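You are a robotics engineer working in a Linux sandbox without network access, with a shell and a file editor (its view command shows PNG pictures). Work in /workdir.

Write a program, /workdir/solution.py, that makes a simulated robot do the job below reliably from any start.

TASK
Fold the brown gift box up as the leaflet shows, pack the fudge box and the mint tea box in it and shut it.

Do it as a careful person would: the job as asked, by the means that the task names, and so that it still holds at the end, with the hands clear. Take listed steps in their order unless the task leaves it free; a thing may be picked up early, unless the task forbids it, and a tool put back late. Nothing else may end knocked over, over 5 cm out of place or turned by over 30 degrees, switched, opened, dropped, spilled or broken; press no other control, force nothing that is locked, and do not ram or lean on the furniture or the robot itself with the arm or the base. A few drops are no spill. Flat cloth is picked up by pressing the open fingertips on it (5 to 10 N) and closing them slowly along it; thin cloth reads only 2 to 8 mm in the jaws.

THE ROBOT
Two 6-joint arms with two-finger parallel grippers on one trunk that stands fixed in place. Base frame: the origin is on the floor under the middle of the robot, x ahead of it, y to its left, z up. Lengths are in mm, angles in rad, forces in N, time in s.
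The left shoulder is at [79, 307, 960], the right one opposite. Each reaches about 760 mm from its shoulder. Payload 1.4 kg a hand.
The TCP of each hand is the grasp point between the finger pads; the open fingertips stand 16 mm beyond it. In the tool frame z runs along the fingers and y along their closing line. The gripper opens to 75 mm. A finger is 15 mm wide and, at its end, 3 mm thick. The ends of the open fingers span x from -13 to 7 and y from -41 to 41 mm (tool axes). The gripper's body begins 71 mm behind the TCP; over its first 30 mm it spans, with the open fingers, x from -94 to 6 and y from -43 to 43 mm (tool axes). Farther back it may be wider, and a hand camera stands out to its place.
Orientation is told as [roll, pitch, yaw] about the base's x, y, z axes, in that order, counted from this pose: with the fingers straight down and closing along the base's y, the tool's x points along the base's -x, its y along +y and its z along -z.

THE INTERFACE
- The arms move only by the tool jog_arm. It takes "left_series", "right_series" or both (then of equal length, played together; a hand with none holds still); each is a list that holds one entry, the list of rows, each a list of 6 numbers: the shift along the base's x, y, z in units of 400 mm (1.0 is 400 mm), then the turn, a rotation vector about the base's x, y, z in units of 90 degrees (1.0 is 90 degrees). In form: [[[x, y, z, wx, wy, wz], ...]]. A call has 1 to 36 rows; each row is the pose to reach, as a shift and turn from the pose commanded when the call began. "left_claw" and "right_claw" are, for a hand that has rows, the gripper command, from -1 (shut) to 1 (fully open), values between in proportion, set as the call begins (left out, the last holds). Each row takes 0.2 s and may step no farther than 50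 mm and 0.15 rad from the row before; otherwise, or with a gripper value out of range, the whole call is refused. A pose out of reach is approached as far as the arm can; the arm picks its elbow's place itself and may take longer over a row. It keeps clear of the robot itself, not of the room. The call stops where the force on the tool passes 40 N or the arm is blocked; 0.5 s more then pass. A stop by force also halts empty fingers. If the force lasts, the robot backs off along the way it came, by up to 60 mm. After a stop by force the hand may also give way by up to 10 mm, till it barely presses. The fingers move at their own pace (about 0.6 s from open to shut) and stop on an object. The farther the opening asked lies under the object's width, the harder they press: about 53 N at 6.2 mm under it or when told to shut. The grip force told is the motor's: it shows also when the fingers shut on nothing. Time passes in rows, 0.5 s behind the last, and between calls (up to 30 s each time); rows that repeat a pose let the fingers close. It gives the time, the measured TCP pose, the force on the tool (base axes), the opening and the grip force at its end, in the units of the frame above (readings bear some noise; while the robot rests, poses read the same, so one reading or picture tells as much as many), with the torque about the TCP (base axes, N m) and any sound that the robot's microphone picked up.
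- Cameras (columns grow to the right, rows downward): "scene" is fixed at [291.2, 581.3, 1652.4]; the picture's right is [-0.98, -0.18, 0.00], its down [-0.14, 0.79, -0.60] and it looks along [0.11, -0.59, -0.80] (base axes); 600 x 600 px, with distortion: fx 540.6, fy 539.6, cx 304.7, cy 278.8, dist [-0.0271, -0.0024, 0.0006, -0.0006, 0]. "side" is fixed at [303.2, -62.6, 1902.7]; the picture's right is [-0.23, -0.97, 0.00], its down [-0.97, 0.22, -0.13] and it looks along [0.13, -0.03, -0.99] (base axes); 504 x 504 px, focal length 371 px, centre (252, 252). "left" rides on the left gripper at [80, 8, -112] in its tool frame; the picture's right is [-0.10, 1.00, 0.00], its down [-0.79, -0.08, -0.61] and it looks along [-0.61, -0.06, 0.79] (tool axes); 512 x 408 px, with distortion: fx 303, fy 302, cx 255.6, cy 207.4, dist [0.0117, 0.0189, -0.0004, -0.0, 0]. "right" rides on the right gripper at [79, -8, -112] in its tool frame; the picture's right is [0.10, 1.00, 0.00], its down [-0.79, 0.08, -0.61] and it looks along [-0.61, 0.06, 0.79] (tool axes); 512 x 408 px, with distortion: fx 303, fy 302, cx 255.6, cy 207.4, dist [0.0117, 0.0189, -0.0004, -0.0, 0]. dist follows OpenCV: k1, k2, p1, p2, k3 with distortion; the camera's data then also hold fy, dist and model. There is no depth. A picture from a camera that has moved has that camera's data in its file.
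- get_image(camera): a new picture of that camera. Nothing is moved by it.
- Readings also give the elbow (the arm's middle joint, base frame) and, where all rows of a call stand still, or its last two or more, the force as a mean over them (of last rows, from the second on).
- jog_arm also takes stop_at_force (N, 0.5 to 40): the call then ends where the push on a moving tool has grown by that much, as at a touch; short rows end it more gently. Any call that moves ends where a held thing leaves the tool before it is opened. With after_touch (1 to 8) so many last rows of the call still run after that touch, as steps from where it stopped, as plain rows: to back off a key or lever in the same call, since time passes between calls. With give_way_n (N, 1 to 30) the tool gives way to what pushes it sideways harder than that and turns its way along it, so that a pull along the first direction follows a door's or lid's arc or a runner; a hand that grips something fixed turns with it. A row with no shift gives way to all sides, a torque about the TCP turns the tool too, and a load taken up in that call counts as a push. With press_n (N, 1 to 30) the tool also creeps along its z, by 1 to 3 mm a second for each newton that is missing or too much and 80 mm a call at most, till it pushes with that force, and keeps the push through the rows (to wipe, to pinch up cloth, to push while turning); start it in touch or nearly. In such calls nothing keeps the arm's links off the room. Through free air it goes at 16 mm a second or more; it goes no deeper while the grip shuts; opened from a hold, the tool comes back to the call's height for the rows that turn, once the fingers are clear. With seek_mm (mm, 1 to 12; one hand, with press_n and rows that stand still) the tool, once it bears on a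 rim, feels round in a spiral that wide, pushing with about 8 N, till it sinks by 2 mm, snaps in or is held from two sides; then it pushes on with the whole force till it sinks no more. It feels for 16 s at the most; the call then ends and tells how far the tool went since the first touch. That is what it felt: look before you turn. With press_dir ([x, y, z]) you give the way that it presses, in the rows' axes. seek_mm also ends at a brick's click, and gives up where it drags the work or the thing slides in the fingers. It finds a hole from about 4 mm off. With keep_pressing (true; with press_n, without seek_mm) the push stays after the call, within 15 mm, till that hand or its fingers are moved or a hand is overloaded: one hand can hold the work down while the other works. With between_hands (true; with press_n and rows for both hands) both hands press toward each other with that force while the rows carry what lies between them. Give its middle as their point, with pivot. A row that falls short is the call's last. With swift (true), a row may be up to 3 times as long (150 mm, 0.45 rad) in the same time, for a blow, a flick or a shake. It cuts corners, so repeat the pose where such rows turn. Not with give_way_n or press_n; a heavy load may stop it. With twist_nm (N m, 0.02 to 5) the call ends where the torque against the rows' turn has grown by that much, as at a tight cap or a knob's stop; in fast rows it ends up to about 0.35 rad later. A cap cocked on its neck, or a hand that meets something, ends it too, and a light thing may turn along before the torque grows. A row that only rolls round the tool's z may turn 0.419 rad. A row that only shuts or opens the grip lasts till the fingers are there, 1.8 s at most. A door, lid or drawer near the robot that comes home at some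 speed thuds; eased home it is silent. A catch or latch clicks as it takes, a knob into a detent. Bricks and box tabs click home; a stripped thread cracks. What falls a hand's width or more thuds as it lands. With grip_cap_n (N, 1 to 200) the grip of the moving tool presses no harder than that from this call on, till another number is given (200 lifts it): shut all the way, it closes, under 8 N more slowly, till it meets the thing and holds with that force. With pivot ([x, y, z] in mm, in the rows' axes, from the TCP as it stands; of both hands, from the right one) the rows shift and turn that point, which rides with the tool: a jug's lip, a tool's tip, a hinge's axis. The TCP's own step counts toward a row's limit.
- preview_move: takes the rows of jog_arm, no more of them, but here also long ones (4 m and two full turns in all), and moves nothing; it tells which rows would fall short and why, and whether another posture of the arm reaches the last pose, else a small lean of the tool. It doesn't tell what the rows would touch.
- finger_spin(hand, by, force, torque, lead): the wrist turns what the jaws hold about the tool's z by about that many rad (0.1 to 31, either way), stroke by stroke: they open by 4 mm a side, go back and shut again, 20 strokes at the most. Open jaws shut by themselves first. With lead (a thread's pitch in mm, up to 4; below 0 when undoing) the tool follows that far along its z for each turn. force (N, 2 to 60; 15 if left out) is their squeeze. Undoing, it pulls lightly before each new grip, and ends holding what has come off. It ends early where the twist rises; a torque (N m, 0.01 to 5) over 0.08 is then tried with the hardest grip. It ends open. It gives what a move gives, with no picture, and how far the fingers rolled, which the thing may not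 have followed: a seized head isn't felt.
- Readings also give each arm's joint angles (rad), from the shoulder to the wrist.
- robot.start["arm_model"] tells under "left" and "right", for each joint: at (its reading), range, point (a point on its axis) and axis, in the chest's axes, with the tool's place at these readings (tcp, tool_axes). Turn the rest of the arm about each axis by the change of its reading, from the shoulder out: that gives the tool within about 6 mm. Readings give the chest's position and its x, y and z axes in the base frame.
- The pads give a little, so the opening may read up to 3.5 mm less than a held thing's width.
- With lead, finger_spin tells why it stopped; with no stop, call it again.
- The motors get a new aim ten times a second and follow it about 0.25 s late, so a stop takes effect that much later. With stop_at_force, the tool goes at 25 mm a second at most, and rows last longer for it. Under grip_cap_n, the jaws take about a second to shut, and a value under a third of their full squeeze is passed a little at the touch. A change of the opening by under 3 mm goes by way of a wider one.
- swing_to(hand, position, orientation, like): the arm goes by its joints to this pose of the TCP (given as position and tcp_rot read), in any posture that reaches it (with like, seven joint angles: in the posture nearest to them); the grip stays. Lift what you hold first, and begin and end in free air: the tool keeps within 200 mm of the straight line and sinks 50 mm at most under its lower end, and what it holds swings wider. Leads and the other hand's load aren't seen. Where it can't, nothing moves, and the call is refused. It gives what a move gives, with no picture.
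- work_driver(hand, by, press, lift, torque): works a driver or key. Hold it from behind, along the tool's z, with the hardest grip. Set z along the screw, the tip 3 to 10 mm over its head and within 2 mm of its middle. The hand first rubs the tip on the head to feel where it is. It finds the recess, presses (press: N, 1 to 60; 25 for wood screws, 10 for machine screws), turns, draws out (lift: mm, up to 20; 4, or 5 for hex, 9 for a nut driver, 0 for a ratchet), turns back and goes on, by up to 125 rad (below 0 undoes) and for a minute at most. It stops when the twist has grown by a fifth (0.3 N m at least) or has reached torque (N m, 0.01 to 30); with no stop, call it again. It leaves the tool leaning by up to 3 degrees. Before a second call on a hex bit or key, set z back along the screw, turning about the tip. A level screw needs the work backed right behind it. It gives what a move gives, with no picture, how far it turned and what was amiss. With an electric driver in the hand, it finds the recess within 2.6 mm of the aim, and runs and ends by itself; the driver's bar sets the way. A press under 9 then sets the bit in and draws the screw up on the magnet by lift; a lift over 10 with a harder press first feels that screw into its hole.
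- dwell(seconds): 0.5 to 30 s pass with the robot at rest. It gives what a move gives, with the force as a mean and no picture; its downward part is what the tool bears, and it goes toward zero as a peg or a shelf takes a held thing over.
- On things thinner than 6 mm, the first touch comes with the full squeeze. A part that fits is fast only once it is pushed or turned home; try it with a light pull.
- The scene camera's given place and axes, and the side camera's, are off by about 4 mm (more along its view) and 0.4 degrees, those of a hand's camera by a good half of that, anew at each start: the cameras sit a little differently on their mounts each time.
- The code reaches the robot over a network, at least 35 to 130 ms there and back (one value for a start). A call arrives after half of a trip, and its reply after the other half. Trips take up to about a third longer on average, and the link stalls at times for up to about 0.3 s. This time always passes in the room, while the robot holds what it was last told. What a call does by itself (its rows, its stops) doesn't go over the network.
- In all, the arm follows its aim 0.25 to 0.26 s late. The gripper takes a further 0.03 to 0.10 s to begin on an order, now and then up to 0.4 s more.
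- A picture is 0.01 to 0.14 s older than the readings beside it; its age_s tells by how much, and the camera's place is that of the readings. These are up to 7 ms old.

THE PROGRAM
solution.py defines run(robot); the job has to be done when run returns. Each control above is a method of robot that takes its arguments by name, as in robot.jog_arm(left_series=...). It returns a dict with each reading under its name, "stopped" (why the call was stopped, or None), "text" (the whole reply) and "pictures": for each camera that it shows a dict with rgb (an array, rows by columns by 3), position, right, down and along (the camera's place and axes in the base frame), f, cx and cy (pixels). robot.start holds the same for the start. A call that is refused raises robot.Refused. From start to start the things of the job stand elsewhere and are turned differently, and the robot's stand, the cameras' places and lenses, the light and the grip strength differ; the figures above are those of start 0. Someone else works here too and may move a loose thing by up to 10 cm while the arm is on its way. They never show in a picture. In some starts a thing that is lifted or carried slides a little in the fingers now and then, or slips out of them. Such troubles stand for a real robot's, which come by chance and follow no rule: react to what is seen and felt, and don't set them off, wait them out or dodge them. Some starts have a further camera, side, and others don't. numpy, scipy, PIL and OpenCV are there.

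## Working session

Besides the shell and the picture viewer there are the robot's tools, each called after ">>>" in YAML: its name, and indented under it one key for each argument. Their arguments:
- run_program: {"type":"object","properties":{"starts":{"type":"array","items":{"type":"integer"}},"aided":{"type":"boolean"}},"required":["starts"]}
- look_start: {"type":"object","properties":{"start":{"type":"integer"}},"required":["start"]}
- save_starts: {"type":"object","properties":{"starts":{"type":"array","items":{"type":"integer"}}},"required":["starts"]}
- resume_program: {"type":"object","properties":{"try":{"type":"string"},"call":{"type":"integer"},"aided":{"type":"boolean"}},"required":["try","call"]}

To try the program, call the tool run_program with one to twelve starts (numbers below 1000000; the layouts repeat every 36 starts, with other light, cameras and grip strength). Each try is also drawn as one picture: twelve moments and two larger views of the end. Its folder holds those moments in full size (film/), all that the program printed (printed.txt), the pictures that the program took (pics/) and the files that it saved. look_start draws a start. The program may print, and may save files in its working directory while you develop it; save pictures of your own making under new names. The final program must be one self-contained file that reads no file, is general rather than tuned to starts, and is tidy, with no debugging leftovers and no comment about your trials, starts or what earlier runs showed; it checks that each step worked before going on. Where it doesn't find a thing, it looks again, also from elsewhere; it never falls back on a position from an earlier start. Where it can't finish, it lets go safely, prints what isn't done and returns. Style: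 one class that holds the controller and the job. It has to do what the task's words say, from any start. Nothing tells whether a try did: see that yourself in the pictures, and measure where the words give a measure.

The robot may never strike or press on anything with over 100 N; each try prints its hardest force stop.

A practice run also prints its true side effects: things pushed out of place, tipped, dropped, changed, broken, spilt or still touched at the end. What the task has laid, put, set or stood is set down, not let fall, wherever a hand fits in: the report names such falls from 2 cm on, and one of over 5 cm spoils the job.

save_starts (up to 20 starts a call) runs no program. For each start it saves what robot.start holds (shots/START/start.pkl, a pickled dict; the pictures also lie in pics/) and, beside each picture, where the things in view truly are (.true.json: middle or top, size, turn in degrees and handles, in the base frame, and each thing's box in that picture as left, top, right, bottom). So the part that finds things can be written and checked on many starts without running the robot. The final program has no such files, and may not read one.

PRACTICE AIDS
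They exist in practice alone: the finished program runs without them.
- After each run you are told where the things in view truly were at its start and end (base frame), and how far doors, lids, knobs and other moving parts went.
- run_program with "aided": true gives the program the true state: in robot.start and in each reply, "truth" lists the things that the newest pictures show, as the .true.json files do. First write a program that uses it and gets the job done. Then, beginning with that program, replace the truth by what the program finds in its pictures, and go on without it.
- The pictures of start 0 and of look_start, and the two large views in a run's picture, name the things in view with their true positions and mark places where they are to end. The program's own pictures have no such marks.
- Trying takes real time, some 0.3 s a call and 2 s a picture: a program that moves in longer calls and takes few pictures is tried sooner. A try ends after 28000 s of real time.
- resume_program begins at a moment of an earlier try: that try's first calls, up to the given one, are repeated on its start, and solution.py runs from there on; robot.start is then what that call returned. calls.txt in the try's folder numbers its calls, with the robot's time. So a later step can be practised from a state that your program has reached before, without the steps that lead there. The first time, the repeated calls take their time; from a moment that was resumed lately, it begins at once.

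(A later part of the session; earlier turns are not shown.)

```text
truly, parts that move: brown gift box left inner wall turns from 90 (shut) to 0 (open) degrees: 0 at the start, 0 to 0 on the way, 0 at the end; brown gift box left wall top turns from 90 (shut) to 0 (open) degrees: 0 at the start, 0 to 0 on the way, 0 at the end; brown gift box left front ear turns from 90 (shut) to 0 (open) degrees: -0 at the start, -0 to -0 on the way, -0 at the end; brown gift box left outer wall turns from 90 (shut) to 0 (open) degrees: 0 at the start, 0 to 0 on the way, 0 at the end; brown gift box right inner wall turns from 90 (shut) to 0 (open) degrees: 0 at the start, 0 to 0 on the way, 0 at the end; brown gift box right wall top turns from 90 (shut) to 0 (open) degrees: 0 at the start, 0 to 0 on the way, 0 at the end; brown gift box left back ear turns from 90 (shut) to 0 (open) degrees: 0 at the start, 0 to 0 on the way, 0 at the end; brown gift box right back ear turns from 90 (shut) to 0 (open) degrees: 0 at the start, 0 to 0 on the way, 0 at the end
[1 #45 pick<store<make_room: the left arm cannot reach [384. 479. 928.]] [1 #51 pick<store<make_room: the left arm cannot reach [383. 480. 928.]] [1 #57 pick<store<make_room: the left arm cannot reach [383. 479. 928.]] GAVE UP

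start 5: the program ran to its end; ended at 828 s after 558 calls; force stops 4, the hardest at 41 N; side effects: welcome box front is still touched; welcome box left side is still touched; welcome box left inner is still touched; picture: runs/056_start5/film.png
truly, at the start (base frame, mm): brown gift box middle [458.0, -34.0, 741.0], turned -117.0 degrees; fudge box middle [693.0, 220.0, 750.0], turned -70.0 degrees; brown gift box inside top [462.0, -36.0, 743.0], turned -117.0 degrees; mint tea box middle [481.0, -359.0, 750.0], turned -134.0 degrees; brown gift box right inner wall middle [365.0, -219.0, 741.0], turned to 0.0 degrees (shut 90.0, open 0.0); brown gift box right wall top middle [381.0, -187.0, 741.0], turned to 0.0 degrees (shut 90.0, open 0.0); brown gift box left front ear middle [431.0, 124.0, 741.0], turned to -0.0 degrees (shut 90.0, open 0.0); brown gift box right outer wall middle [397.0, -155.0, 741.0], turned to 0.0 degrees (shut 90.0, open 0.0)
truly, at the end (base frame, mm): brown gift box middle [420.0, 7.0, 741.0], turned -90.0 degrees; fudge box middle [494.0, 430.0, 750.0], turned 0.0 degrees; brown gift box inside top [424.0, 7.0, 743.0], turned -90.0 degrees; mint tea box middle [459.0, -410.0, 750.0], turned 178.0 degrees; brown gift box left front ear middle [386.0, 106.0, 772.0], turned to 92.9 degrees (shut 90.0, open 0.0); brown gift box left outer wall middle [421.0, 125.0, 771.0], turned to 63.4 degrees (shut 90.0, open 0.0); brown gift box left back ear middle [456.0, 108.0, 773.0], turned to 88.1 degrees (shut 90.0, open 0.0); brown gift box left wall top middle [421.0, 141.0, 803.0], turned to 2.7 degrees (shut 90.0, open 0.0); brown gift box left inner wall middle [421.0, 118.0, 826.0], turned to 74.3 degrees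 (shut 90.0, open 0.0); brown gift box front wall middle [357.0, 8.0, 774.0], turned to 90.5 degrees (shut 90.0, open 0.0); brown gift box right inner wall middle [420.0, -89.0, 776.0], turned to 100.2 degrees (shut 90.0, open 0.0); brown gift box right outer wall middle [420.0, -96.0, 774.0], turned to 89.7 degrees (shut 90.0, open 0.0); brown gift box right wall top middle [420.0, -93.0, 807.0], turned to 79.1 degrees (shut 90.0, open 0.0); brown gift box right back ear middle [455.0, -93.0, 773.0], turned to 89.6 degrees (shut 90.0, open 0.0); brown gift box back wall middle [484.0, 7.0, 774.0], turned to 90.2 degrees (shut 90.0, open 0.0); brown gift box left lid wing middle [485.0, 124.0, 870.0], turned to -0.9 degrees (shut 90.0, open 0.0)
truly, parts that move: brown gift box right inner wall turns from 90 (shut) to 0 (open) degrees: 0 at the start, 0 to 137.9 on the way, 100.2 at the end; brown gift box right wall top turns from 90 (shut) to 0 (open) degrees: 0 at the start, -0.4 to 80.2 on the way, 79.1 at the end; brown gift box left front ear turns from 90 (shut) to 0 (open) degrees: -0 at the start, -25.5 to 158.6 on the way, 92.9 at the end; brown gift box right outer wall turns from 90 (shut) to 0 (open) degrees: 0 at the start, -0.2 to 90.8 on the way, 89.7 at the end; brown gift box right back ear turns from 90 (shut) to 0 (open) degrees: 0 at the start, -19.6 to 150.2 on the way, 89.6 at the end; brown gift box right front ear turns from 90 (shut) to 0 (open) degrees: -0 at the start, -25.5 to 160.1 on the way, 89.6 at the end; brown gift box right lid wing turns from 90 (shut) to 0 (open) degrees: 0 at the start, -0.1 to 0 on the way, -0 at the end; brown gift box left inner wall turns from 90 (shut) to 0 (open) degrees: 0 at the start, 0 to 87.2 on the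 way, 74.3 at the end
[2 #186 fold_front_wall<stand_front_wall: the arms stopped: stopped in row 4 (left hand): the force on the tool passed its limit at ] [2 #223 fold_front_wall<stand_front_wall: the arms stopped: stopped in row 5 (left hand): the force on the tool passed its limit at ] [11 #507 press_home<lock_side: the arms stopped: stopped in row 4 (left hand): the force on the tool passed its limit at ] [11 #533 roll_side<lock_side: the arms stopped: stopped in row 4 (left hand): the held thing left the tool; the commande] [11 #558 roll_side<lock_side: the arms stopped: stopped in row 15 (left hand): the force on the tool passed its limit at] DIED SystemError('enough')

start 6: the program ran to its end; ended at 701 s after 455 calls; force stops 3, the hardest at 40 N; side effects: none; picture: runs/056_start6/film.png
truly, at the start (base frame, mm): brown gift box middle [432.0, 9.0, 741.0], turned -91.0 degrees; fudge box middle [459.0, 365.0, 750.0], turned 72.0 degrees; brown gift box inside top [436.0, 9.0, 743.0], turned -91.0 degrees; mint tea box middle [497.0, -298.0, 750.0], turned 76.0 degrees; brown gift box left front ear middle [339.0, 140.0, 741.0], turned to -0.0 degrees (shut 90.0, open 0.0); brown gift box front wall middle [335.0, 11.0, 741.0], turned to 0.0 degrees (shut 90.0, open 0.0); brown gift box left outer wall middle [434.0, 145.0, 741.0], turned to 0.0 degrees (shut 90.0, open 0.0); brown gift box left wall top middle [435.0, 181.0, 741.0], turned to 0.0 degrees (shut 90.0, open 0.0); brown gift box left inner wall middle [436.0, 216.0, 741.0], turned to 0.0 degrees (shut 90.0, open 0.0); brown gift box left back ear middle [529.0, 136.0, 741.0], turned to 0.0 degrees (shut 90.0, open 0.0); brown gift box right front ear middle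 [334.0, -118.0, 741.0], turned to -0.0 degrees (shut 90.0, open 0.0); brown gift box back wall middle [528.0, 7.0, 741.0], turned to -0.0 degrees (shut 90.0, open 0.0); brown gift box right outer wall middle [429.0, -127.0, 741.0], turned to 0.0 degrees (shut 90.0, open 0.0); brown gift box right wall top middle [428.0, -163.0, 741.0], turned to 0.0 degrees (shut 90.0, open 0.0); brown gift box left lid wing middle [626.0, 122.0, 741.0], turned to 0.0 degrees (shut 90.0, open 0.0); brown gift box right back ear middle [524.0, -121.0, 741.0], turned to 0.0 degrees (shut 90.0, open 0.0)
truly, at the end (base frame, mm): brown gift box middle [435.0, 91.0, 741.0], turned -102.0 degrees; fudge box middle [450.0, 412.0, 750.0], turned 1.0 degrees; brown gift box inside top [439.0, 90.0, 743.0], turned -102.0 degrees; mint tea box middle [493.0, -431.0, 750.0], turned -1.0 degrees; brown gift box right lid wing middle [489.0, -40.0, 869.0], turned to -1.4 degrees (shut 90.0, open 0.0); brown gift box right wall top middle [404.0, -50.0, 796.0], turned to 33.4 degrees (shut 90.0, open 0.0); brown gift box right inner wall middle [410.0, -21.0, 812.0], turned to 71.7 degrees (shut 90.0, open 0.0); brown gift box left inner wall middle [479.0, 292.0, 752.0], turned to 17.9 degrees (shut 90.0, open 0.0); brown gift box right outer wall middle [408.0, -30.0, 767.0], turned to 51.3 degrees (shut 90.0, open 0.0); brown gift box right back ear middle [451.0, -18.0, 776.0], turned to 84.4 degrees (shut 90.0, open 0.0); brown gift box right front ear middle [375.0, 2.0, 776.0], turned to 89.0 degrees (shut 90.0, open 0.0); brown gift box left wall top middle [472.0, 259.0, 742.0], turned to -0.3 degrees (shut 90.0, open 0.0); brown gift box left front ear middle [417.0, 195.0, 776.0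], turned to 93.6 degrees (shut 90.0, open 0.0); brown gift box left outer wall middle [464.0, 224.0, 742.0], turned to 0.2 degrees (shut 90.0, open 0.0); brown gift box left lid wing middle [539.0, 187.0, 869.0], turned to -1.2 degrees (shut 90.0, open 0.0); brown gift box left back ear middle [495.0, 181.0, 776.0], turned to 88.6 degrees (shut 90.0, open 0.0)
truly, parts that move: brown gift box left front ear turns from 90 (shut) to 0 (open) degrees: -0 at the start, -22.1 to 160.4 on the way, 93.6 at the end; brown gift box front wall turns from 90 (shut) to 0 (open) degrees: 0 at the start, 0 to 144.5 on the way, 82.7 at the end; brown gift box left outer wall turns from 90 (shut) to 0 (open) degrees: 0 at the start, -0.1 to 3.4 on the way, 0.2 at the end; brown gift box left wall top turns from 90 (shut) to 0 (open) degrees: 0 at the start, -1 to 1.1 on the way, -0.3 at the end; brown gift box left inner wall turns from 90 (shut) to 0 (open) degrees: 0 at the start, 0 to 48.5 on the way, 17.9 at the end; brown gift box left back ear turns from 90 (shut) to 0 (open) degrees: 0 at the start, -15.6 to 151.4 on the way, 88.6 at the end; brown gift box right front ear turns from 90 (shut) to 0 (open) degrees: -0 at the start, -22.1 to 158.8 on the way, 89 at the end; brown gift box back wall turns from 90 (shut) to 0 (open) degrees: -0 at the start, -0.1 to 144.2 on the way, 83.1 at the end
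[2 #143 fold_front_wall<stand_front_wall: the arms stopped: stopped in row 4 (left hand): the force on the tool passed its limit at ] [9 #374 press_home<lock_side: the arms stopped: stopped in row 3 (right hand): the held thing left the tool; the command] [9 #402 roll_side<lock_side: the arms stopped: stopped in row 1 (right hand): the force on the tool passed its limit at] [9 #446 press_home<lock_side: its tabs did not click home] GAVE UP

start 9: the program ran to its end; ended at 658 s after 483 calls; force stops 0; side effects: none; picture: runs/056_start9/film.png
truly, at the start (base frame, mm): brown gift box middle [396.0, -5.0, 741.0], turned -76.0 degrees; fudge box middle [533.0, 368.0, 750.0], turned -9.0 degrees; brown gift box inside top [400.0, -4.0, 743.0], turned -76.0 degrees; mint tea box middle [417.0, -338.0, 750.0], turned 159.0 degrees; brown gift box right front ear middle [334.0, -153.0, 741.0], turned to -0.0 degrees (shut 90.0, open 0.0); brown gift box front wall middle [302.0, -28.0, 741.0], turned to 0.0 degrees (shut 90.0, open 0.0); brown gift box right outer wall middle [428.0, -137.0, 741.0], turned to 0.0 degrees (shut 90.0, open 0.0); brown gift box right wall top middle [437.0, -172.0, 741.0], turned to 0.0 degrees (shut 90.0, open 0.0); brown gift box right inner wall middle [445.0, -206.0, 741.0], turned to 0.0 degrees (shut 90.0, open 0.0); brown gift box left front ear middle [273.0, 97.0, 741.0], turned to -0.0 degrees (shut 90.0, open 0.0); brown gift box right back ear middle [519.0, -107.0, 741.0], turned to 0.0 degrees (shut 90.0, open 0.0); brown gift box back wall middle [490.0, 18.0, 741.0], turned to -0.0 degrees (shut 90.0, open 0.0); brown gift box left outer wall middle [363.0, 127.0, 741.0], turned to 0.0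 degrees (shut 90.0, open 0.0); brown gift box left wall top middle [355.0, 162.0, 741.0], turned to 0.0 degrees (shut 90.0, open 0.0); brown gift box left back ear middle [458.0, 142.0, 741.0], turned to 0.0 degrees (shut 90.0, open 0.0); brown gift box left inner wall middle [346.0, 196.0, 741.0], turned to 0.0 degrees (shut 90.0, open 0.0)
truly, at the end (base frame, mm): brown gift box middle [364.0, 42.0, 759.0], turned -67.0 degrees; fudge box middle [493.0, 428.0, 750.0], turned 1.0 degrees; brown gift box inside top [368.0, 43.0, 759.0], turned -67.0 degrees; mint tea box middle [415.0, -419.0, 750.0], turned 180.0 degrees; brown gift box right front ear middle [358.0, -100.0, 807.0], turned to -10.1 degrees (shut 90.0, open 0.0); brown gift box right inner wall middle [445.0, -149.0, 759.0], turned to 0.2 degrees (shut 90.0, open 0.0); brown gift box left inner wall middle [284.0, 233.0, 759.0], turned to 0.0 degrees (shut 90.0, open 0.0); brown gift box right wall top middle [431.0, -117.0, 759.0], turned to -0.2 degrees (shut 90.0, open 0.0); brown gift box left wall top middle [297.0, 200.0, 759.0], turned to 0.2 degrees (shut 90.0, open 0.0); brown gift box left back ear middle [400.0, 196.0, 744.0], turned to 3.7 degrees (shut 90.0, open 0.0); brown gift box left lid wing middle [494.0, 223.0, 742.0], turned to 0.0 degrees (shut 90.0, open 0.0); brown gift box right outer wall middle [417.0, -84.0, 759.0], turned to 0.0 degrees (shut 90.0, open 0.0); brown gift box left outer wall middle [311.0, 167.0, 759.0], turned to 0.0 degrees (shut 90.0, open 0.0); brown gift box left front ear middle [258.0, 136.0, 807.0], turned to -10.1 degrees (shut 90.0, open 0.0); box leaflet middle [712.0, -351.0, 873.0], turned -99.0 degrees; brown gift box right back ear middle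 [500.0, -41.0, 742.0], turned to 0.0 degrees (shut 90.0, open 0.0)
truly, parts that move: brown gift box right front ear turns from 90 (shut) to 0 (open) degrees: -0 at the start, -24.8 to 0.2 on the way, -10.1 at the end; brown gift box front wall turns from 90 (shut) to 0 (open) degrees: 0 at the start, 0 to 145.4 on the way, 85 at the end; brown gift box right outer wall turns from 90 (shut) to 0 (open) degrees: 0 at the start, 0 to 0.3 on the way, 0 at the end; brown gift box right wall top turns from 90 (shut) to 0 (open) degrees: 0 at the start, -0.3 to 0 on the way, -0.2 at the end; brown gift box right inner wall turns from 90 (shut) to 0 (open) degrees: 0 at the start, 0 to 0.3 on the way, 0.2 at the end; brown gift box left front ear turns from 90 (shut) to 0 (open) degrees: -0 at the start, -24.8 to 1.4 on the way, -10.1 at the end; brown gift box right back ear turns from 90 (shut) to 0 (open) degrees: 0 at the start, 0 to 0 on the way, 0 at the end; brown gift box back wall turns from 90 (shut) to 0 (open) degrees: -0 at the start, -0.1 to 53.4 on the way, 16 at the end
[2 #352 confirm<stand_front_wall: not folded: front wall] [2 #363 pick<store<make_room: the arms stopped: out of reach] [2 #476 survey<confirm<stand_front_wall: the gift box is not to be seen] GAVE UP

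start 14: the program ran to its end; ended at 255 s after 198 calls; force stops 5, the hardest at 40 N; side effects: none; picture: runs/056_start14/film.png
truly, at the start (base frame, mm): brown gift box middle [305.0, -44.0, 741.0], turned -75.0 degrees; fudge box middle [209.0, 333.0, 750.0], turned -4.0 degrees; brown gift box inside top [309.0, -43.0, 743.0], turned -75.0 degrees; mint tea box middle [247.0, -374.0, 750.0], turned 145.0 degrees; brown gift box left outer wall middle [268.0, 87.0, 741.0], turned to 0.0 degrees (shut 90.0, open 0.0); brown gift box left back ear middle [362.0, 105.0, 741.0], turned to 0.0 degrees (shut 90.0, open 0.0); brown gift box left wall top middle [259.0, 122.0, 741.0], turned to 0.0 degrees (shut 90.0, open 0.0); brown gift box left inner wall middle [249.0, 156.0, 741.0], turned to 0.0 degrees (shut 90.0, open 0.0); brown gift box back wall middle [398.0, -18.0, 741.0], turned to -0.0 degrees (shut 90.0, open 0.0); brown gift box left front ear middle [179.0, 55.0, 741.0], turned to -0.0 degrees (shut 90.0, open 0.0); brown gift box left lid wing middle [459.0, 119.0, 741.0], turned to 0.0 degrees (shut 90.0, open 0.0); brown gift box right front ear middle [247.0, -193.0, 741.0], turned to -0.0 degrees (shut 90.0, open 0.0); brown gift box right outer wall middle [341.0, -175.0, 741.0], turned to 0.0 degrees (shut 90.0, open 0.0); brown gift box right wall top middle [351.0, -210.0, 741.0], turned to 0.0 degrees (shut 90.0, open 0.0); brown gift box front wall middle [212.0, -70.0, 741.0], turned to 0.0 degrees (shut 90.0, open 0.0); brown gift box lid middle [489.0, 7.0, 741.0], turned to -0.0 degrees (shut 90.0, open 0.0)
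truly, at the end (base frame, mm): brown gift box middle [388.0, 42.0, 742.0], turned -61.0 degrees; fudge box middle [383.0, 419.0, 750.0], turned 1.0 degrees; brown gift box inside top [391.0, 44.0, 743.0], turned -61.0 degrees; mint tea box middle [247.0, -374.0, 750.0], turned 145.0 degrees; brown gift box left lid wing middle [497.0, 236.0, 769.0], turned to 0.1 degrees (shut 90.0, open 0.0); brown gift box left back ear middle [407.0, 200.0, 751.0], turned to 6.0 degrees (shut 90.0, open 0.0); brown gift box left inner wall middle [287.0, 223.0, 742.0], turned to 0.1 degrees (shut 90.0, open 0.0); brown gift box right front ear middle [368.0, -116.0, 751.0], turned to 0.1 degrees (shut 90.0, open 0.0); box leaflet middle [629.0, -363.0, 873.0], turned -96.0 degrees; brown gift box left wall top middle [304.0, 192.0, 742.0], turned to -0.2 degrees (shut 90.0, open 0.0); brown gift box right inner wall middle [489.0, -139.0, 742.0], turned to 0.2 degrees (shut 90.0, open 0.0); brown gift box right wall top middle [472.0, -108.0, 742.0], turned to -0.2 degrees (shut 90.0, open 0.0); brown gift box left outer wall middle [322.0, 160.0, 742.0], turned to 0.1 degrees (shut 90.0, open 0.0); brown gift box right outer wall middle [454.0, -77.0, 742.0], turned to 0.1 degrees (shut 90.0, open 0.0); brown gift box lid middle [553.0, 133.0, 768.0], turned to -1.1 degrees (shut 90.0, open 0.0); brown gift box left front ear middle [243.0, 108.0, 751.0], turned to 0.3 degrees (shut 90.0, open 0.0)
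truly, parts that move: brown gift box left outer wall turns from 90 (shut) to 0 (open) degrees: 0 at the start, -0.1 to 1.5 on the way, 0.1 at the end; brown gift box left back ear turns from 90 (shut) to 0 (open) degrees: 0 at the start, -0.1 to 20 on the way, 6 at the end; brown gift box left wall top turns from 90 (shut) to 0 (open) degrees: 0 at the start, -0.3 to 0.7 on the way, -0.2 at the end; brown gift box left inner wall turns from 90 (shut) to 0 (open) degrees: 0 at the start, -0.1 to 0.2 on the way, 0.1 at the end; brown gift box back wall turns from 90 (shut) to 0 (open) degrees: -0 at the start, -0 to 43.5 on the way, 12.8 at the end; brown gift box left front ear turns from 90 (shut) to 0 (open) degrees: -0 at the start, -0 to 0.4 on the way, 0.3 at the end; brown gift box left lid wing turns from 90 (shut) to 0 (open) degrees: 0 at the start, 0 to 0.1 on the way, 0.1 at the end; brown gift box right front ear turns from 90 (shut) to 0 (open) degrees: -0 at the start, -0 to 0.1 on the way, 0.1 at the end
[2 #113 fold_front_wall<stand_front_wall: the arms stopped: stopped in row 4 (left hand): the force on the tool passed its limit at ] [2 #150 fold_front_wall<stand_front_wall: the arms stopped: stopped in row 4 (left hand): the force on the tool passed its limit at ] [2 #187 fold_front_wall<stand_front_wall: the arms stopped: stopped in row 5 (left hand): the force on the tool passed its limit at ] GAVE UP

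start 15: the program ran to its end; ended at 772 s after 502 calls; force stops 2, the hardest at 40 N; side effects: none; picture: runs/056_start15/film.png
truly, at the start (base frame, mm): brown gift box middle [342.0, 152.0, 741.0], turned -98.0 degrees; fudge box middle [334.0, 500.0, 750.0], turned -122.0 degrees; brown gift box inside top [346.0, 151.0, 743.0], turned -98.0 degrees; mint tea box middle [452.0, -168.0, 750.0], turned 114.0 degrees; brown gift box left front ear middle [267.0, 293.0, 741.0], turned to -0.0 degrees (shut 90.0, open 0.0); brown gift box left outer wall middle [362.0, 287.0, 741.0], turned to 0.0 degrees (shut 90.0, open 0.0); brown gift box left wall top middle [367.0, 322.0, 741.0], turned to 0.0 degrees (shut 90.0, open 0.0); brown gift box front wall middle [247.0, 166.0, 741.0], turned to 0.0 degrees (shut 90.0, open 0.0); brown gift box left inner wall middle [372.0, 357.0, 741.0], turned to 0.0 degrees (shut 90.0, open 0.0); brown gift box left back ear middle [455.0, 265.0, 741.0], turned to 0.0 degrees (shut 90.0, open 0.0); brown gift box back wall middle [438.0, 138.0, 741.0], turned to -0.0 degrees (shut 90.0, open 0.0); brown gift box right front ear middle [229.0, 39.0, 741.0], turned to -0.0 degrees (shut 90.0, open 0.0); brown gift box right outer wall middle [322.0, 17.0, 741.0], turned to 0.0 degrees (shut 90.0, open 0.0); brown gift box left lid wing middle [549.0, 239.0, 741.0], turned to 0.0 degrees (shut 90.0, open 0.0); brown gift box lid middle [531.0, 124.0, 741.0], turned to -0.0 degrees (shut 90.0, open 0.0); brown gift box right back ear middle [417.0, 11.0, 741.0], turned to 0.0 degrees (shut 90.0, open 0.0)
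truly, at the end (base frame, mm): brown gift box middle [426.0, 25.0, 741.0], turned -90.0 degrees; fudge box middle [334.0, 500.0, 750.0], turned -122.0 degrees; brown gift box inside top [430.0, 25.0, 743.0], turned -90.0 degrees; mint tea box middle [458.0, -415.0, 750.0], turned -179.0 degrees; brown gift box left inner wall middle [426.0, 173.0, 791.0], turned to 44.7 degrees (shut 90.0, open 0.0); brown gift box left wall top middle [425.0, 191.0, 762.0], turned to 66.4 degrees (shut 90.0, open 0.0); brown gift box left lid wing middle [488.0, 141.0, 870.0], turned to -1.1 degrees (shut 90.0, open 0.0); brown gift box right lid wing middle [488.0, -91.0, 870.0], turned to 0.7 degrees (shut 90.0, open 0.0); brown gift box left outer wall middle [426.0, 160.0, 750.0], turned to 14.8 degrees (shut 90.0, open 0.0); brown gift box left front ear middle [391.0, 123.0, 772.0], turned to 91.9 degrees (shut 90.0, open 0.0); brown gift box right wall top middle [427.0, -75.0, 807.0], turned to 77.7 degrees (shut 90.0, open 0.0); box leaflet middle [646.0, -245.0, 873.0], turned -98.0 degrees; brown gift box left back ear middle [460.0, 125.0, 772.0], turned to 88.9 degrees (shut 90.0, open 0.0); brown gift box right outer wall middle [427.0, -79.0, 774.0], turned to 89.7 degrees (shut 90.0, open 0.0); brown gift box right inner wall middle [427.0, -72.0, 776.0], turned to 101.5 degrees (shut 90.0, open 0.0); brown gift box right back ear middle [461.0, -75.0, 772.0], turned to 89.6 degrees (shut 90.0, open 0.0)
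truly, parts that move: brown gift box left front ear turns from 90 (shut) to 0 (open) degrees: -0 at the start, -27.9 to 157.1 on the way, 91.9 at the end; brown gift box left outer wall turns from 90 (shut) to 0 (open) degrees: 0 at the start, -1.3 to 90.4 on the way, 14.8 at the end; brown gift box left wall top turns from 90 (shut) to 0 (open) degrees: 0 at the start, -1.4 to 112.6 on the way, 66.4 at the end; brown gift box front wall turns from 90 (shut) to 0 (open) degrees: 0 at the start, 0 to 147.1 on the way, 91.2 at the end; brown gift box left inner wall turns from 90 (shut) to 0 (open) degrees: 0 at the start, 0 to 77.5 on the way, 44.7 at the end; brown gift box left back ear turns from 90 (shut) to 0 (open) degrees: 0 at the start, -15.5 to 151.9 on the way, 88.9 at the end; brown gift box back wall turns from 90 (shut) to 0 (open) degrees: -0 at the start, -0.4 to 144.3 on the way, 91.1 at the end; brown gift box right front ear turns from 90 (shut) to 0 (open) degrees: -0 at the start, -27.9 to 158.8 on the way, 89.6 at the end
[11 #415 press_home<lock_side: the arms stopped: stopped in row 3 (left hand): the arm was blocked; the commanded pose is] [11 #450 press_home<lock_side: the arms stopped: stopped in row 3 (left hand): the held thing left the tool; the commande] [11 #495 press_home<lock_side: its tabs did not click home] GAVE UP

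start 22: the program ran to its end; ended at 249 s after 193 calls; force stops 4, the hardest at 40 N; side effects: none; picture: runs/056_start22/film.png
truly, at the start (base frame, mm): brown gift box middle [447.0, 117.0, 741.0], turned -78.0 degrees; fudge box middle [509.0, 391.0, 750.0], turned -144.0 degrees; brown gift box inside top [451.0, 118.0, 743.0], turned -78.0 degrees; mint tea box middle [273.0, -235.0, 750.0], turned 61.0 degrees; brown gift box right front ear middle [380.0, -28.0, 741.0], turned to -0.0 degrees (shut 90.0, open 0.0); brown gift box front wall middle [353.0, 97.0, 741.0], turned to 0.0 degrees (shut 90.0, open 0.0); brown gift box right outer wall middle [474.0, -16.0, 741.0], turned to 0.0 degrees (shut 90.0, open 0.0); brown gift box right wall top middle [482.0, -51.0, 741.0], turned to 0.0 degrees (shut 90.0, open 0.0); brown gift box right inner wall middle [489.0, -86.0, 741.0], turned to 0.0 degrees (shut 90.0, open 0.0); brown gift box left front ear middle [327.0, 224.0, 741.0], turned to -0.0 degrees (shut 90.0, open 0.0); brown gift box left inner wall middle [405.0, 320.0, 741.0], turned to 0.0 degrees (shut 90.0, open 0.0); brown gift box right back ear middle [566.0, 10.0, 741.0], turned to 0.0 degrees (shut 90.0, open 0.0); brown gift box left wall top middle [412.0, 285.0, 741.0], turned to 0.0 degrees (shut 90.0, open 0.0); brown gift box left outer wall middle [419.0, 250.0, 741.0], turned to 0.0 degrees (shut 90.0, open 0.0); brown gift box back wall middle [541.0, 137.0, 741.0], turned to -0.0 degrees (shut 90.0, open 0.0); brown gift box left back ear middle [514.0, 262.0, 741.0], turned to 0.0 degrees (shut 90.0, open 0.0)
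truly, at the end (base frame, mm): brown gift box middle [392.0, 46.0, 756.0], turned -62.0 degrees; fudge box middle [495.0, 421.0, 750.0], turned 179.0 degrees; brown gift box inside top [395.0, 48.0, 756.0], turned -62.0 degrees; mint tea box middle [273.0, -235.0, 750.0], turned 61.0 degrees; brown gift box left inner wall middle [293.0, 228.0, 756.0], turned to 0.1 degrees (shut 90.0, open 0.0); brown gift box right front ear middle [374.0, -110.0, 786.0], turned to 0.0 degrees (shut 90.0, open 0.0); brown gift box left wall top middle [310.0, 197.0, 756.0], turned to -0.2 degrees (shut 90.0, open 0.0); brown gift box left back ear middle [413.0, 204.0, 742.0], turned to 0.1 degrees (shut 90.0, open 0.0); brown gift box left lid wing middle [504.0, 239.0, 742.0], turned to 0.0 degrees (shut 90.0, open 0.0); brown gift box right inner wall middle [490.0, -136.0, 756.0], turned to 0.1 degrees (shut 90.0, open 0.0); brown gift box left outer wall middle [327.0, 166.0, 756.0], turned to 0.1 degrees (shut 90.0, open 0.0); brown gift box right wall top middle [473.0, -105.0, 756.0], turned to -0.2 degrees (shut 90.0, open 0.0); brown gift box right outer wall middle [456.0, -74.0, 756.0], turned to 0.1 degrees (shut 90.0, open 0.0); brown gift box left front ear middle [252.0, 117.0, 786.0], turned to 0.0 degrees (shut 90.0, open 0.0); brown gift box front wall middle [312.0, 3.0, 786.0], turned to 17.3 degrees (shut 90.0, open 0.0); brown gift box lid middle [559.0, 136.0, 742.0], turned to -0.9 degrees (shut 90.0, open 0.0)
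truly, parts that move: brown gift box right front ear turns from 90 (shut) to 0 (open) degrees: -0 at the start, -0 to -0 on the way, 0 at the end; brown gift box front wall turns from 90 (shut) to 0 (open) degrees: 0 at the start, 0 to 48.7 on the way, 17.3 at the end; brown gift box right outer wall turns from 90 (shut) to 0 (open) degrees: 0 at the start, 0 to 0.4 on the way, 0.1 at the end; brown gift box right wall top turns from 90 (shut) to 0 (open) degrees: 0 at the start, -0.2 to 0 on the way, -0.2 at the end; brown gift box right inner wall turns from 90 (shut) to 0 (open) degrees: 0 at the start, 0 to 0.2 on the way, 0.1 at the end; brown gift box left front ear turns from 90 (shut) to 0 (open) degrees: -0 at the start, -0 to -0 on the way, 0 at the end; brown gift box left inner wall turns from 90 (shut) to 0 (open) degrees: 0 at the start, 0 to 0.2 on the way, 0.1 at the end; brown gift box right back ear turns from 90 (shut) to 0 (open) degrees: 0 at the start, 0 to 0.1 on the way, 0.1 at the end
[2 #109 fold_front_wall<stand_front_wall: the arms stopped: stopped in row 4 (left hand): the force on the tool passed its limit at ] [2 #145 fold_front_wall<stand_front_wall: the arms stopped: stopped in row 4 (left hand): the force on the tool passed its limit at ] [2 #182 fold_front_wall<stand_front_wall: the arms stopped: stopped in row 5 (left hand): the force on the tool passed its limit at ] GAVE UP

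start 23: the program ran to its end; ended at 739 s after 495 calls; force stops 3, the hardest at 40 N; side effects: welcome box lid is still touched; welcome box left back ear is still touched; welcome box right inner is still touched; picture: runs/056_start23/film.png
truly, at the start (base frame, mm): brown gift box middle [462.0, 1.0, 741.0], turned -90.0 degrees; fudge box middle [680.0, 230.0, 750.0], turned -62.0 degrees; brown gift box inside top [466.0, 1.0, 743.0], turned -90.0 degrees; mint tea box middle [552.0, -319.0, 750.0], turned 64.0 degrees; brown gift box left front ear middle [367.0, 131.0, 741.0], turned to -0.0 degrees (shut 90.0, open 0.0); brown gift box left wall top middle [463.0, 173.0, 741.0], turned to 0.0 degrees (shut 90.0, open 0.0); brown gift box left inner wall middle [463.0, 208.0, 741.0], turned to 0.0 degrees (shut 90.0, open 0.0); brown gift box left outer wall middle [463.0, 137.0, 741.0], turned to 0.0 degrees (shut 90.0, open 0.0); brown gift box front wall middle [365.0, 2.0, 741.0], turned to 0.0 degrees (shut 90.0, open 0.0); brown gift box left back ear middle [558.0, 129.0, 741.0], turned to 0.0 degrees (shut 90.0, open 0.0); brown gift box back wall middle [558.0, 0.0, 741.0], turned to -0.0 degrees (shut 90.0, open 0.0); brown gift box right front ear middle [365.0, -127.0, 741.0], turned to -0.0 degrees (shut 90.0, open 0.0); brown gift box left lid wing middle [655.0, 116.0, 741.0], turned to 0.0 degrees (shut 90.0, open 0.0); brown gift box right inner wall middle [460.0, -206.0, 741.0], turned to 0.0 degrees (shut 90.0, open 0.0); brown gift box right outer wall middle [460.0, -135.0, 741.0], turned to 0.0 degrees (shut 90.0, open 0.0); brown gift box lid middle [653.0, 0.0, 741.0], turned to -0.0 degrees (shut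 90.0, open 0.0)
truly, at the end (base frame, mm): brown gift box middle [438.0, -2.0, 742.0], turned -84.0 degrees; fudge box middle [513.0, 418.0, 750.0], turned -1.0 degrees; brown gift box inside top [442.0, -1.0, 743.0], turned -84.0 degrees; mint tea box middle [552.0, -319.0, 750.0], turned 64.0 degrees; brown gift box left back ear middle [460.0, 102.0, 772.0], turned to 88.5 degrees (shut 90.0, open 0.0); brown gift box left front ear middle [389.0, 93.0, 775.0], turned to 90.3 degrees (shut 90.0, open 0.0); brown gift box right inner wall middle [450.0, -116.0, 803.0], turned to 82.2 degrees (shut 90.0, open 0.0); brown gift box right lid wing middle [516.0, -110.0, 870.0], turned to -1.3 degrees (shut 90.0, open 0.0); brown gift box left outer wall middle [422.0, 134.0, 742.0], turned to 0.1 degrees (shut 90.0, open 0.0); brown gift box right wall top middle [454.0, -147.0, 794.0], turned to 38.3 degrees (shut 90.0, open 0.0); brown gift box right outer wall middle [452.0, -126.0, 766.0], turned to 49.1 degrees (shut 90.0, open 0.0); brown gift box left wall top middle [418.0, 169.0, 742.0], turned to -1.0 degrees (shut 90.0, open 0.0); brown gift box right front ear middle [411.0, -101.0, 775.0], turned to 98.2 degrees (shut 90.0, open 0.0); brown gift box left lid wing middle [490.0, 121.0, 870.0], turned to -0.8 degrees (shut 90.0, open 0.0); brown gift box lid middle [502.0, 6.0, 869.0], turned to -5.1 degrees (shut 90.0, open 0.0); brown gift box back wall middle [500.0, 5.0, 774.0], turned to 92.0 degrees (shut 90.0, open 0.0)
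truly, parts that move: brown gift box left front ear turns from 90 (shut) to 0 (open) degrees: -0 at the start, -27.1 to 155.1 on the way, 90.3 at the end; brown gift box left wall top turns from 90 (shut) to 0 (open) degrees: 0 at the start, -1.2 to 1.1 on the way, -1 at the end; brown gift box left inner wall turns from 90 (shut) to 0 (open) degrees: 0 at the start, 0 to 48.5 on the way, 19 at the end; brown gift box left outer wall turns from 90 (shut) to 0 (open) degrees: 0 at the start, -0.1 to 3.4 on the way, 0.1 at the end; brown gift box front wall turns from 90 (shut) to 0 (open) degrees: 0 at the start, 0 to 146.2 on the way, 85.8 at the end; brown gift box left back ear turns from 90 (shut) to 0 (open) degrees: 0 at the start, -15.9 to 147.9 on the way, 88.5 at the end; brown gift box back wall turns from 90 (shut) to 0 (open) degrees: -0 at the start, -0.1 to 144.5 on the way, 92 at the end; brown gift box right front ear turns from 90 (shut) to 0 (open) degrees: -0 at the start, -27.1 to 158.9 on the way, 98.2 at the end
[2 #150 fold_front_wall<stand_front_wall: the arms stopped: stopped in row 9 (left hand): the force on the tool passed its limit at ] [2 #187 fold_front_wall<stand_front_wall: the arms stopped: stopped in row 3 (left hand): the force on the tool passed its limit at ] [9 #429 press_home<lock_side: its tabs did not click home] [9 #462 press_home<lock_side: the arms stopped: stopped in row 6 (right hand): the arm was blocked; the commanded pose i] [9 #495 press_home<lock_side: the arms stopped: stopped in row 5 (right hand): the arm was blocked; the commanded pose i] DIED SystemError('enough')

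start 28: the program ran to its end; ended at 474 s after 345 calls; force stops 1, the hardest at 40 N; side effects: none; picture: runs/056_start28/film.png
truly, at the start (base frame, mm): brown gift box middle [356.0, 68.0, 741.0], turned -175.0 degrees; fudge box middle [451.0, 451.0, 750.0], turned 36.0 degrees; brown gift box inside top [356.0, 64.0, 743.0], turned -175.0 degrees; mint tea box middle [250.0, -340.0, 750.0], turned -45.0 degrees; brown gift box front wall middle [347.0, 164.0, 741.0], turned to 0.0 degrees (shut 90.0, open 0.0); brown gift box right front ear middle [219.0, 151.0, 741.0], turned to -0.0 degrees (shut 90.0, open 0.0); brown gift box right lid wing middle [258.0, -134.0, 741.0], turned to 0.0 degrees (shut 90.0, open 0.0); brown gift box left front ear middle [475.0, 175.0, 741.0], turned to -0.0 degrees (shut 90.0, open 0.0); brown gift box right back ear middle [237.0, -39.0, 741.0], turned to 0.0 degrees (shut 90.0, open 0.0); brown gift box lid middle [374.0, -122.0, 741.0], turned to 0.0 degrees (shut 90.0, open 0.0); brown gift box back wall middle [365.0, -28.0, 741.0], turned to -0.0 degrees (shut 90.0, open 0.0); brown gift box right outer wall middle [221.0, 55.0, 741.0], turned to -0.0 degrees (shut 90.0, open 0.0); brown gift box left outer wall middle [491.0, 81.0, 741.0], turned to 0.0 degrees (shut 90.0, open 0.0); brown gift box right wall top middle [185.0, 52.0, 741.0], turned to 0.0 degrees (shut 90.0, open 0.0); brown gift box tuck flap middle [383.0, -213.0, 741.0], turned to -0.0 degrees (shut 90.0, open 0.0); brown gift box left wall top middle [527.0, 84.0, 741.0], turned to 0.0 degrees (shut 90.0, open 0.0)
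truly, at the end (base frame, mm): brown gift box middle [374.0, 2.0, 741.0], turned -97.0 degrees; fudge box middle [451.0, 451.0, 750.0], turned 36.0 degrees; brown gift box inside top [378.0, 1.0, 743.0], turned -97.0 degrees; mint tea box middle [250.0, -340.0, 750.0], turned -45.0 degrees; brown gift box right inner wall middle [348.0, -204.0, 742.0], turned to 0.4 degrees (shut 90.0, open 0.0); brown gift box left inner wall middle [400.0, 205.0, 753.0], turned to 20.8 degrees (shut 90.0, open 0.0); brown gift box right lid wing middle [450.0, -125.0, 867.0], turned to 0.1 degrees (shut 90.0, open 0.0); brown gift box right wall top middle [352.0, -169.0, 742.0], turned to -0.1 degrees (shut 90.0, open 0.0); brown gift box left wall top middle [395.0, 172.0, 742.0], turned to 0.8 degrees (shut 90.0, open 0.0); brown gift box left lid wing middle [480.0, 105.0, 867.0], turned to -0.9 degrees (shut 90.0, open 0.0); brown gift box left front ear middle [320.0, 138.0, 772.0], turned to -1.8 degrees (shut 90.0, open 0.0); brown gift box right back ear middle [431.0, -135.0, 771.0], turned to -7.3 degrees (shut 90.0, open 0.0); brown gift box right outer wall middle [357.0, -133.0, 742.0], turned to 0.0 degrees (shut 90.0, open 0.0); brown gift box right front ear middle [287.0, -117.0, 772.0], turned to -1.9 degrees (shut 90.0, open 0.0); brown gift box left outer wall middle [391.0, 137.0, 742.0], turned to 0.0 degrees (shut 90.0, open 0.0); brown gift box left back ear middle [460.0, 120.0, 772.0], turned to 1.2 degrees (shut 90.0, open 0.0)
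truly, parts that move: brown gift box front wall turns from 90 (shut) to 0 (open) degrees: 0 at the start, -0.5 to 142.2 on the way, 78.9 at the end; brown gift box right front ear turns from 90 (shut) to 0 (open) degrees: -0 at the start, -15.3 to 0.2 on the way, -1.9 at the end; brown gift box right lid wing turns from 90 (shut) to 0 (open) degrees: 0 at the start, 0 to 0.4 on the way, 0.1 at the end; brown gift box left front ear turns from 90 (shut) to 0 (open) degrees: -0 at the start, -15.3 to 0.2 on the way, -1.8 at the end; brown gift box right back ear turns from 90 (shut) to 0 (open) degrees: 0 at the start, -19.1 to 0.3 on the way, -7.3 at the end; brown gift box lid turns from 90 (shut) to 0 (open) degrees: 0 at the start, -2.2 to 1 on the way, -0.2 at the end; brown gift box back wall turns from 90 (shut) to 0 (open) degrees: -0 at the start, -0.1 to 144.4 on the way, 77.8 at the end; brown gift box right outer wall turns from 90 (shut) to 0 (open) degrees: -0 at the start, -0 to 0.2 on the way, 0 at the end
[2 #155 fold_front_wall<stand_front_wall: the arms stopped: stopped in row 6 (left hand): the force on the tool passed its limit at ] [5 #300 pinch_up<start_side: the arms stopped: out of reach] [5 #319 pinch_up<start_side: the arms stopped: out of reach] [5 #338 pinch_up<start_side: the arms stopped: out of reach] GAVE UP

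start 31: the program ran to its end; ended at 772 s after 526 calls; force stops 3, the hardest at 47 N; side effects: none; picture: runs/056_start31/film.png
truly, at the start (base frame, mm): brown gift box middle [380.0, -23.0, 741.0], turned -36.0 degrees; fudge box middle [362.0, 352.0, 750.0], turned -160.0 degrees; brown gift box inside top [382.0, -20.0, 743.0], turned -36.0 degrees; mint tea box middle [338.0, -282.0, 750.0], turned -31.0 degrees; brown gift box right front ear middle [429.0, -175.0, 741.0], turned to -0.0 degrees (shut 90.0, open 0.0); brown gift box front wall middle [324.0, -101.0, 741.0], turned to 0.0 degrees (shut 90.0, open 0.0); brown gift box left back ear middle [331.0, 129.0, 741.0], turned to 0.0 degrees (shut 90.0, open 0.0); brown gift box right outer wall middle [490.0, -102.0, 741.0], turned to 0.0 degrees (shut 90.0, open 0.0); brown gift box left outer wall middle [269.0, 56.0, 741.0], turned to 0.0 degrees (shut 90.0, open 0.0); brown gift box left wall top middle [240.0, 77.0, 741.0], turned to 0.0 degrees (shut 90.0, open 0.0); brown gift box right wall top middle [520.0, -123.0, 741.0], turned to 0.0 degrees (shut 90.0, open 0.0); brown gift box left lid wing middle [397.0, 201.0, 741.0], turned to 0.0 degrees (shut 90.0, open 0.0); brown gift box left inner wall middle [211.0, 98.0, 741.0], turned to 0.0 degrees (shut 90.0, open 0.0); brown gift box right inner wall middle [548.0, -144.0, 741.0], turned to 0.0 degrees (shut 90.0, open 0.0); brown gift box left front ear middle [220.0, -26.0, 741.0], turned to -0.0 degrees (shut 90.0, open 0.0); brown gift box back wall middle [436.0, 56.0, 741.0], turned to -0.0 degrees (shut 90.0, open 0.0)
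truly, at the end (base frame, mm): brown gift box middle [408.0, 2.0, 741.0], turned -86.0 degrees; fudge box middle [371.0, 422.0, 750.0], turned -180.0 degrees; brown gift box inside top [412.0, 2.0, 743.0], turned -86.0 degrees; mint tea box middle [369.0, -419.0, 750.0], turned 0.0 degrees; brown gift box left inner wall middle [396.0, 193.0, 778.0], turned to 48.3 degrees (shut 90.0, open 0.0); brown gift box left wall top middle [397.0, 173.0, 750.0], turned to 0.9 degrees (shut 90.0, open 0.0); brown gift box left lid wing middle [464.0, 122.0, 870.0], turned to 0.9 degrees (shut 90.0, open 0.0); brown gift box right lid wing middle [480.0, -110.0, 870.0], turned to 0.0 degrees (shut 90.0, open 0.0); brown gift box left outer wall middle [400.0, 137.0, 746.0], turned to 7.4 degrees (shut 90.0, open 0.0); brown gift box right wall top middle [415.0, -98.0, 807.0], turned to 78.7 degrees (shut 90.0, open 0.0); brown gift box left front ear middle [367.0, 104.0, 772.0], turned to 80.5 degrees (shut 90.0, open 0.0); brown gift box left back ear middle [437.0, 107.0, 773.0], turned to 83.9 degrees (shut 90.0, open 0.0); brown gift box right outer wall middle [415.0, -102.0, 774.0], turned to 89.7 degrees (shut 90.0, open 0.0); brown gift box right inner wall middle [414.0, -95.0, 776.0], turned to 100.5 degrees (shut 90.0, open 0.0); brown gift box right back ear middle [450.0, -96.0, 773.0], turned to 89.6 degrees (shut 90.0, open 0.0); brown gift box tuck flap middle [473.0, 6.0, 960.0], turned to 0.1 degrees (shut 90.0, open 0.0)
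truly, parts that move: brown gift box right front ear turns from 90 (shut) to 0 (open) degrees: -0 at the start, -20.8 to 155.9 on the way, 89.5 at the end; brown gift box front wall turns from 90 (shut) to 0 (open) degrees: 0 at the start, 0 to 144 on the way, 91.1 at the end; brown gift box left back ear turns from 90 (shut) to 0 (open) degrees: 0 at the start, -15.6 to 160 on the way, 83.9 at the end; brown gift box right outer wall turns from 90 (shut) to 0 (open) degrees: 0 at the start, -0.2 to 90.6 on the way, 89.7 at the end; brown gift box left outer wall turns from 90 (shut) to 0 (open) degrees: 0 at the start, -0.1 to 90.4 on the way, 7.4 at the end; brown gift box left wall top turns from 90 (shut) to 0 (open) degrees: 0 at the start, -1.5 to 14.2 on the way, 0.9 at the end; brown gift box right wall top turns from 90 (shut) to 0 (open) degrees: 0 at the start, -0.2 to 80.3 on the way, 78.7 at the end; brown gift box left lid wing turns from 90 (shut) to 0 (open) degrees: 0 at the start, -2.1 to 2.5 on the way, 0.9 at the end
[2 #144 fold_front_wall<stand_front_wall: the arms stopped: stopped in row 4 (left hand): the force on the tool passed its limit at ] [11 #423 roll_side<lock_side: the arms stopped: stopped in row 3 (left hand): the held thing left the tool; the commande] [11 #476 press_home<lock_side: its tabs did not click home] [11 #519 press_home<lock_side: its tabs did not click home] GAVE UP
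```

```bash
cd /workdir; sed -n '/== 2 /,/FAIL/p' runs/056_start14/dev.txt | cut -c1-260 | head -24; grep -n "^11[0-3]\b\|^10[89]\b" runs/056_start14/calls.txt | cut -c1-200
```

```text
== 2 call 75 t=94  box[360, 28, 742]23/0
    fold up the front wall f[383, 419, 750]1/0 m[247, -374, 750]145/0
#80 EST 0.96 [360.1  31.   23.1] d[ 0.8 -0.7 -0.1]  |  box[360, 28, 742]23/0
#86 EST 0.78 [360.9  31.5  23.2] d[0.8 0.5 0.1]  |  box[360, 28, 742]23/0
#88 pinched L[-98 -63  10] e[-1  2  8] a0 F[-1  1 24] g69.2 R[-120  324  188] e[-2 -1 -2] a1 F[-2 -1 -1] g0.0 |  box[358, 27, 742]23/0
   #89 NOTE ['stopped in row 16 (left hand): the force on the tool passed its limit at 40 N (the readings are from after the stop); the commanded pose is now the measured one']
#89 rocked L[-93 -64  38] e[0 0 0] a0 F[ 2 -1  4] g59.8 | frwa=48 box[360, 27, 741]23/0
#97 EST 0.88 [358.5  31.3  23.5] d[-2.4 -0.2  0.3]  | frwa=19 box[360, 28, 742]23/0
#99 pinched L[ 94 123   4] e[0 2 2] a1 F[-1  0 23] g69.7 R[-119  324  188] e[0 0 0] a0 F[0 0 0] g0.0 | frwa=19 box[362, 28, 742]23/0
#100 rocked L[ 85 125  28] e[ 6  4 -1] a1 F[ 5  1 24] g57.0 R[-119  324  188] e[0 0 0] a0 F[-1  0  0] g0.0 | bawa=43 frwa=19 Lbaea=20 box[359, 27, 744]23/1
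#108 EST 0.70 [357.8  30.   22.8] d[-0.7 -1.2 -0.7] frwa=19 | bawa=11 frwa=19 Lbaea=6 li=-2 box[359, 26, 741]23/0
   #109 NOTE ['stopped in row 4 (right hand): the force on the tool passed its limit at 40 N (the readings are from after the stop); the commanded pose is now the measured one']
#111 50 R[-121   56   33] e[-8 -2 -1] a2 F[-6  1 -2] g0.0 | bawa=11 frwa=39 Lbaea=6 li=-2 box[359, 26, 741]23/0
#112 90 R[-117   58   34] e[-49   3 -10] a11 F[-12   2   8] g0.0 | bawa=11 frwa=40 Lbaea=6 li=-2 box[360, 26, 741]24/0
   #113 NOTE ['stopped in row 4 (left hand): the force on the tool passed its limit at 40 N (the readings are from after the stop); the commanded pose is now the measured one']
#113 FAIL fold_front_wall<stand_front_wall L[43 30 12] e[0 0 0] a0 F[1 0 2] g0.0 R[-119   62   17] e[0 0 0] a0 F[-1  0 -2] g0.0 | bawa=12 frwa=18 Lbaea=6 box[370, 29, 741]27/0
108:108 139.8 s get_image
109:109 142.3 s jog_arm
110:110 143.3 s jog_arm
111:111 145.6 s jog_arm
112:112 148.0 s jog_arm
113:113 149.4 s jog_arm
```

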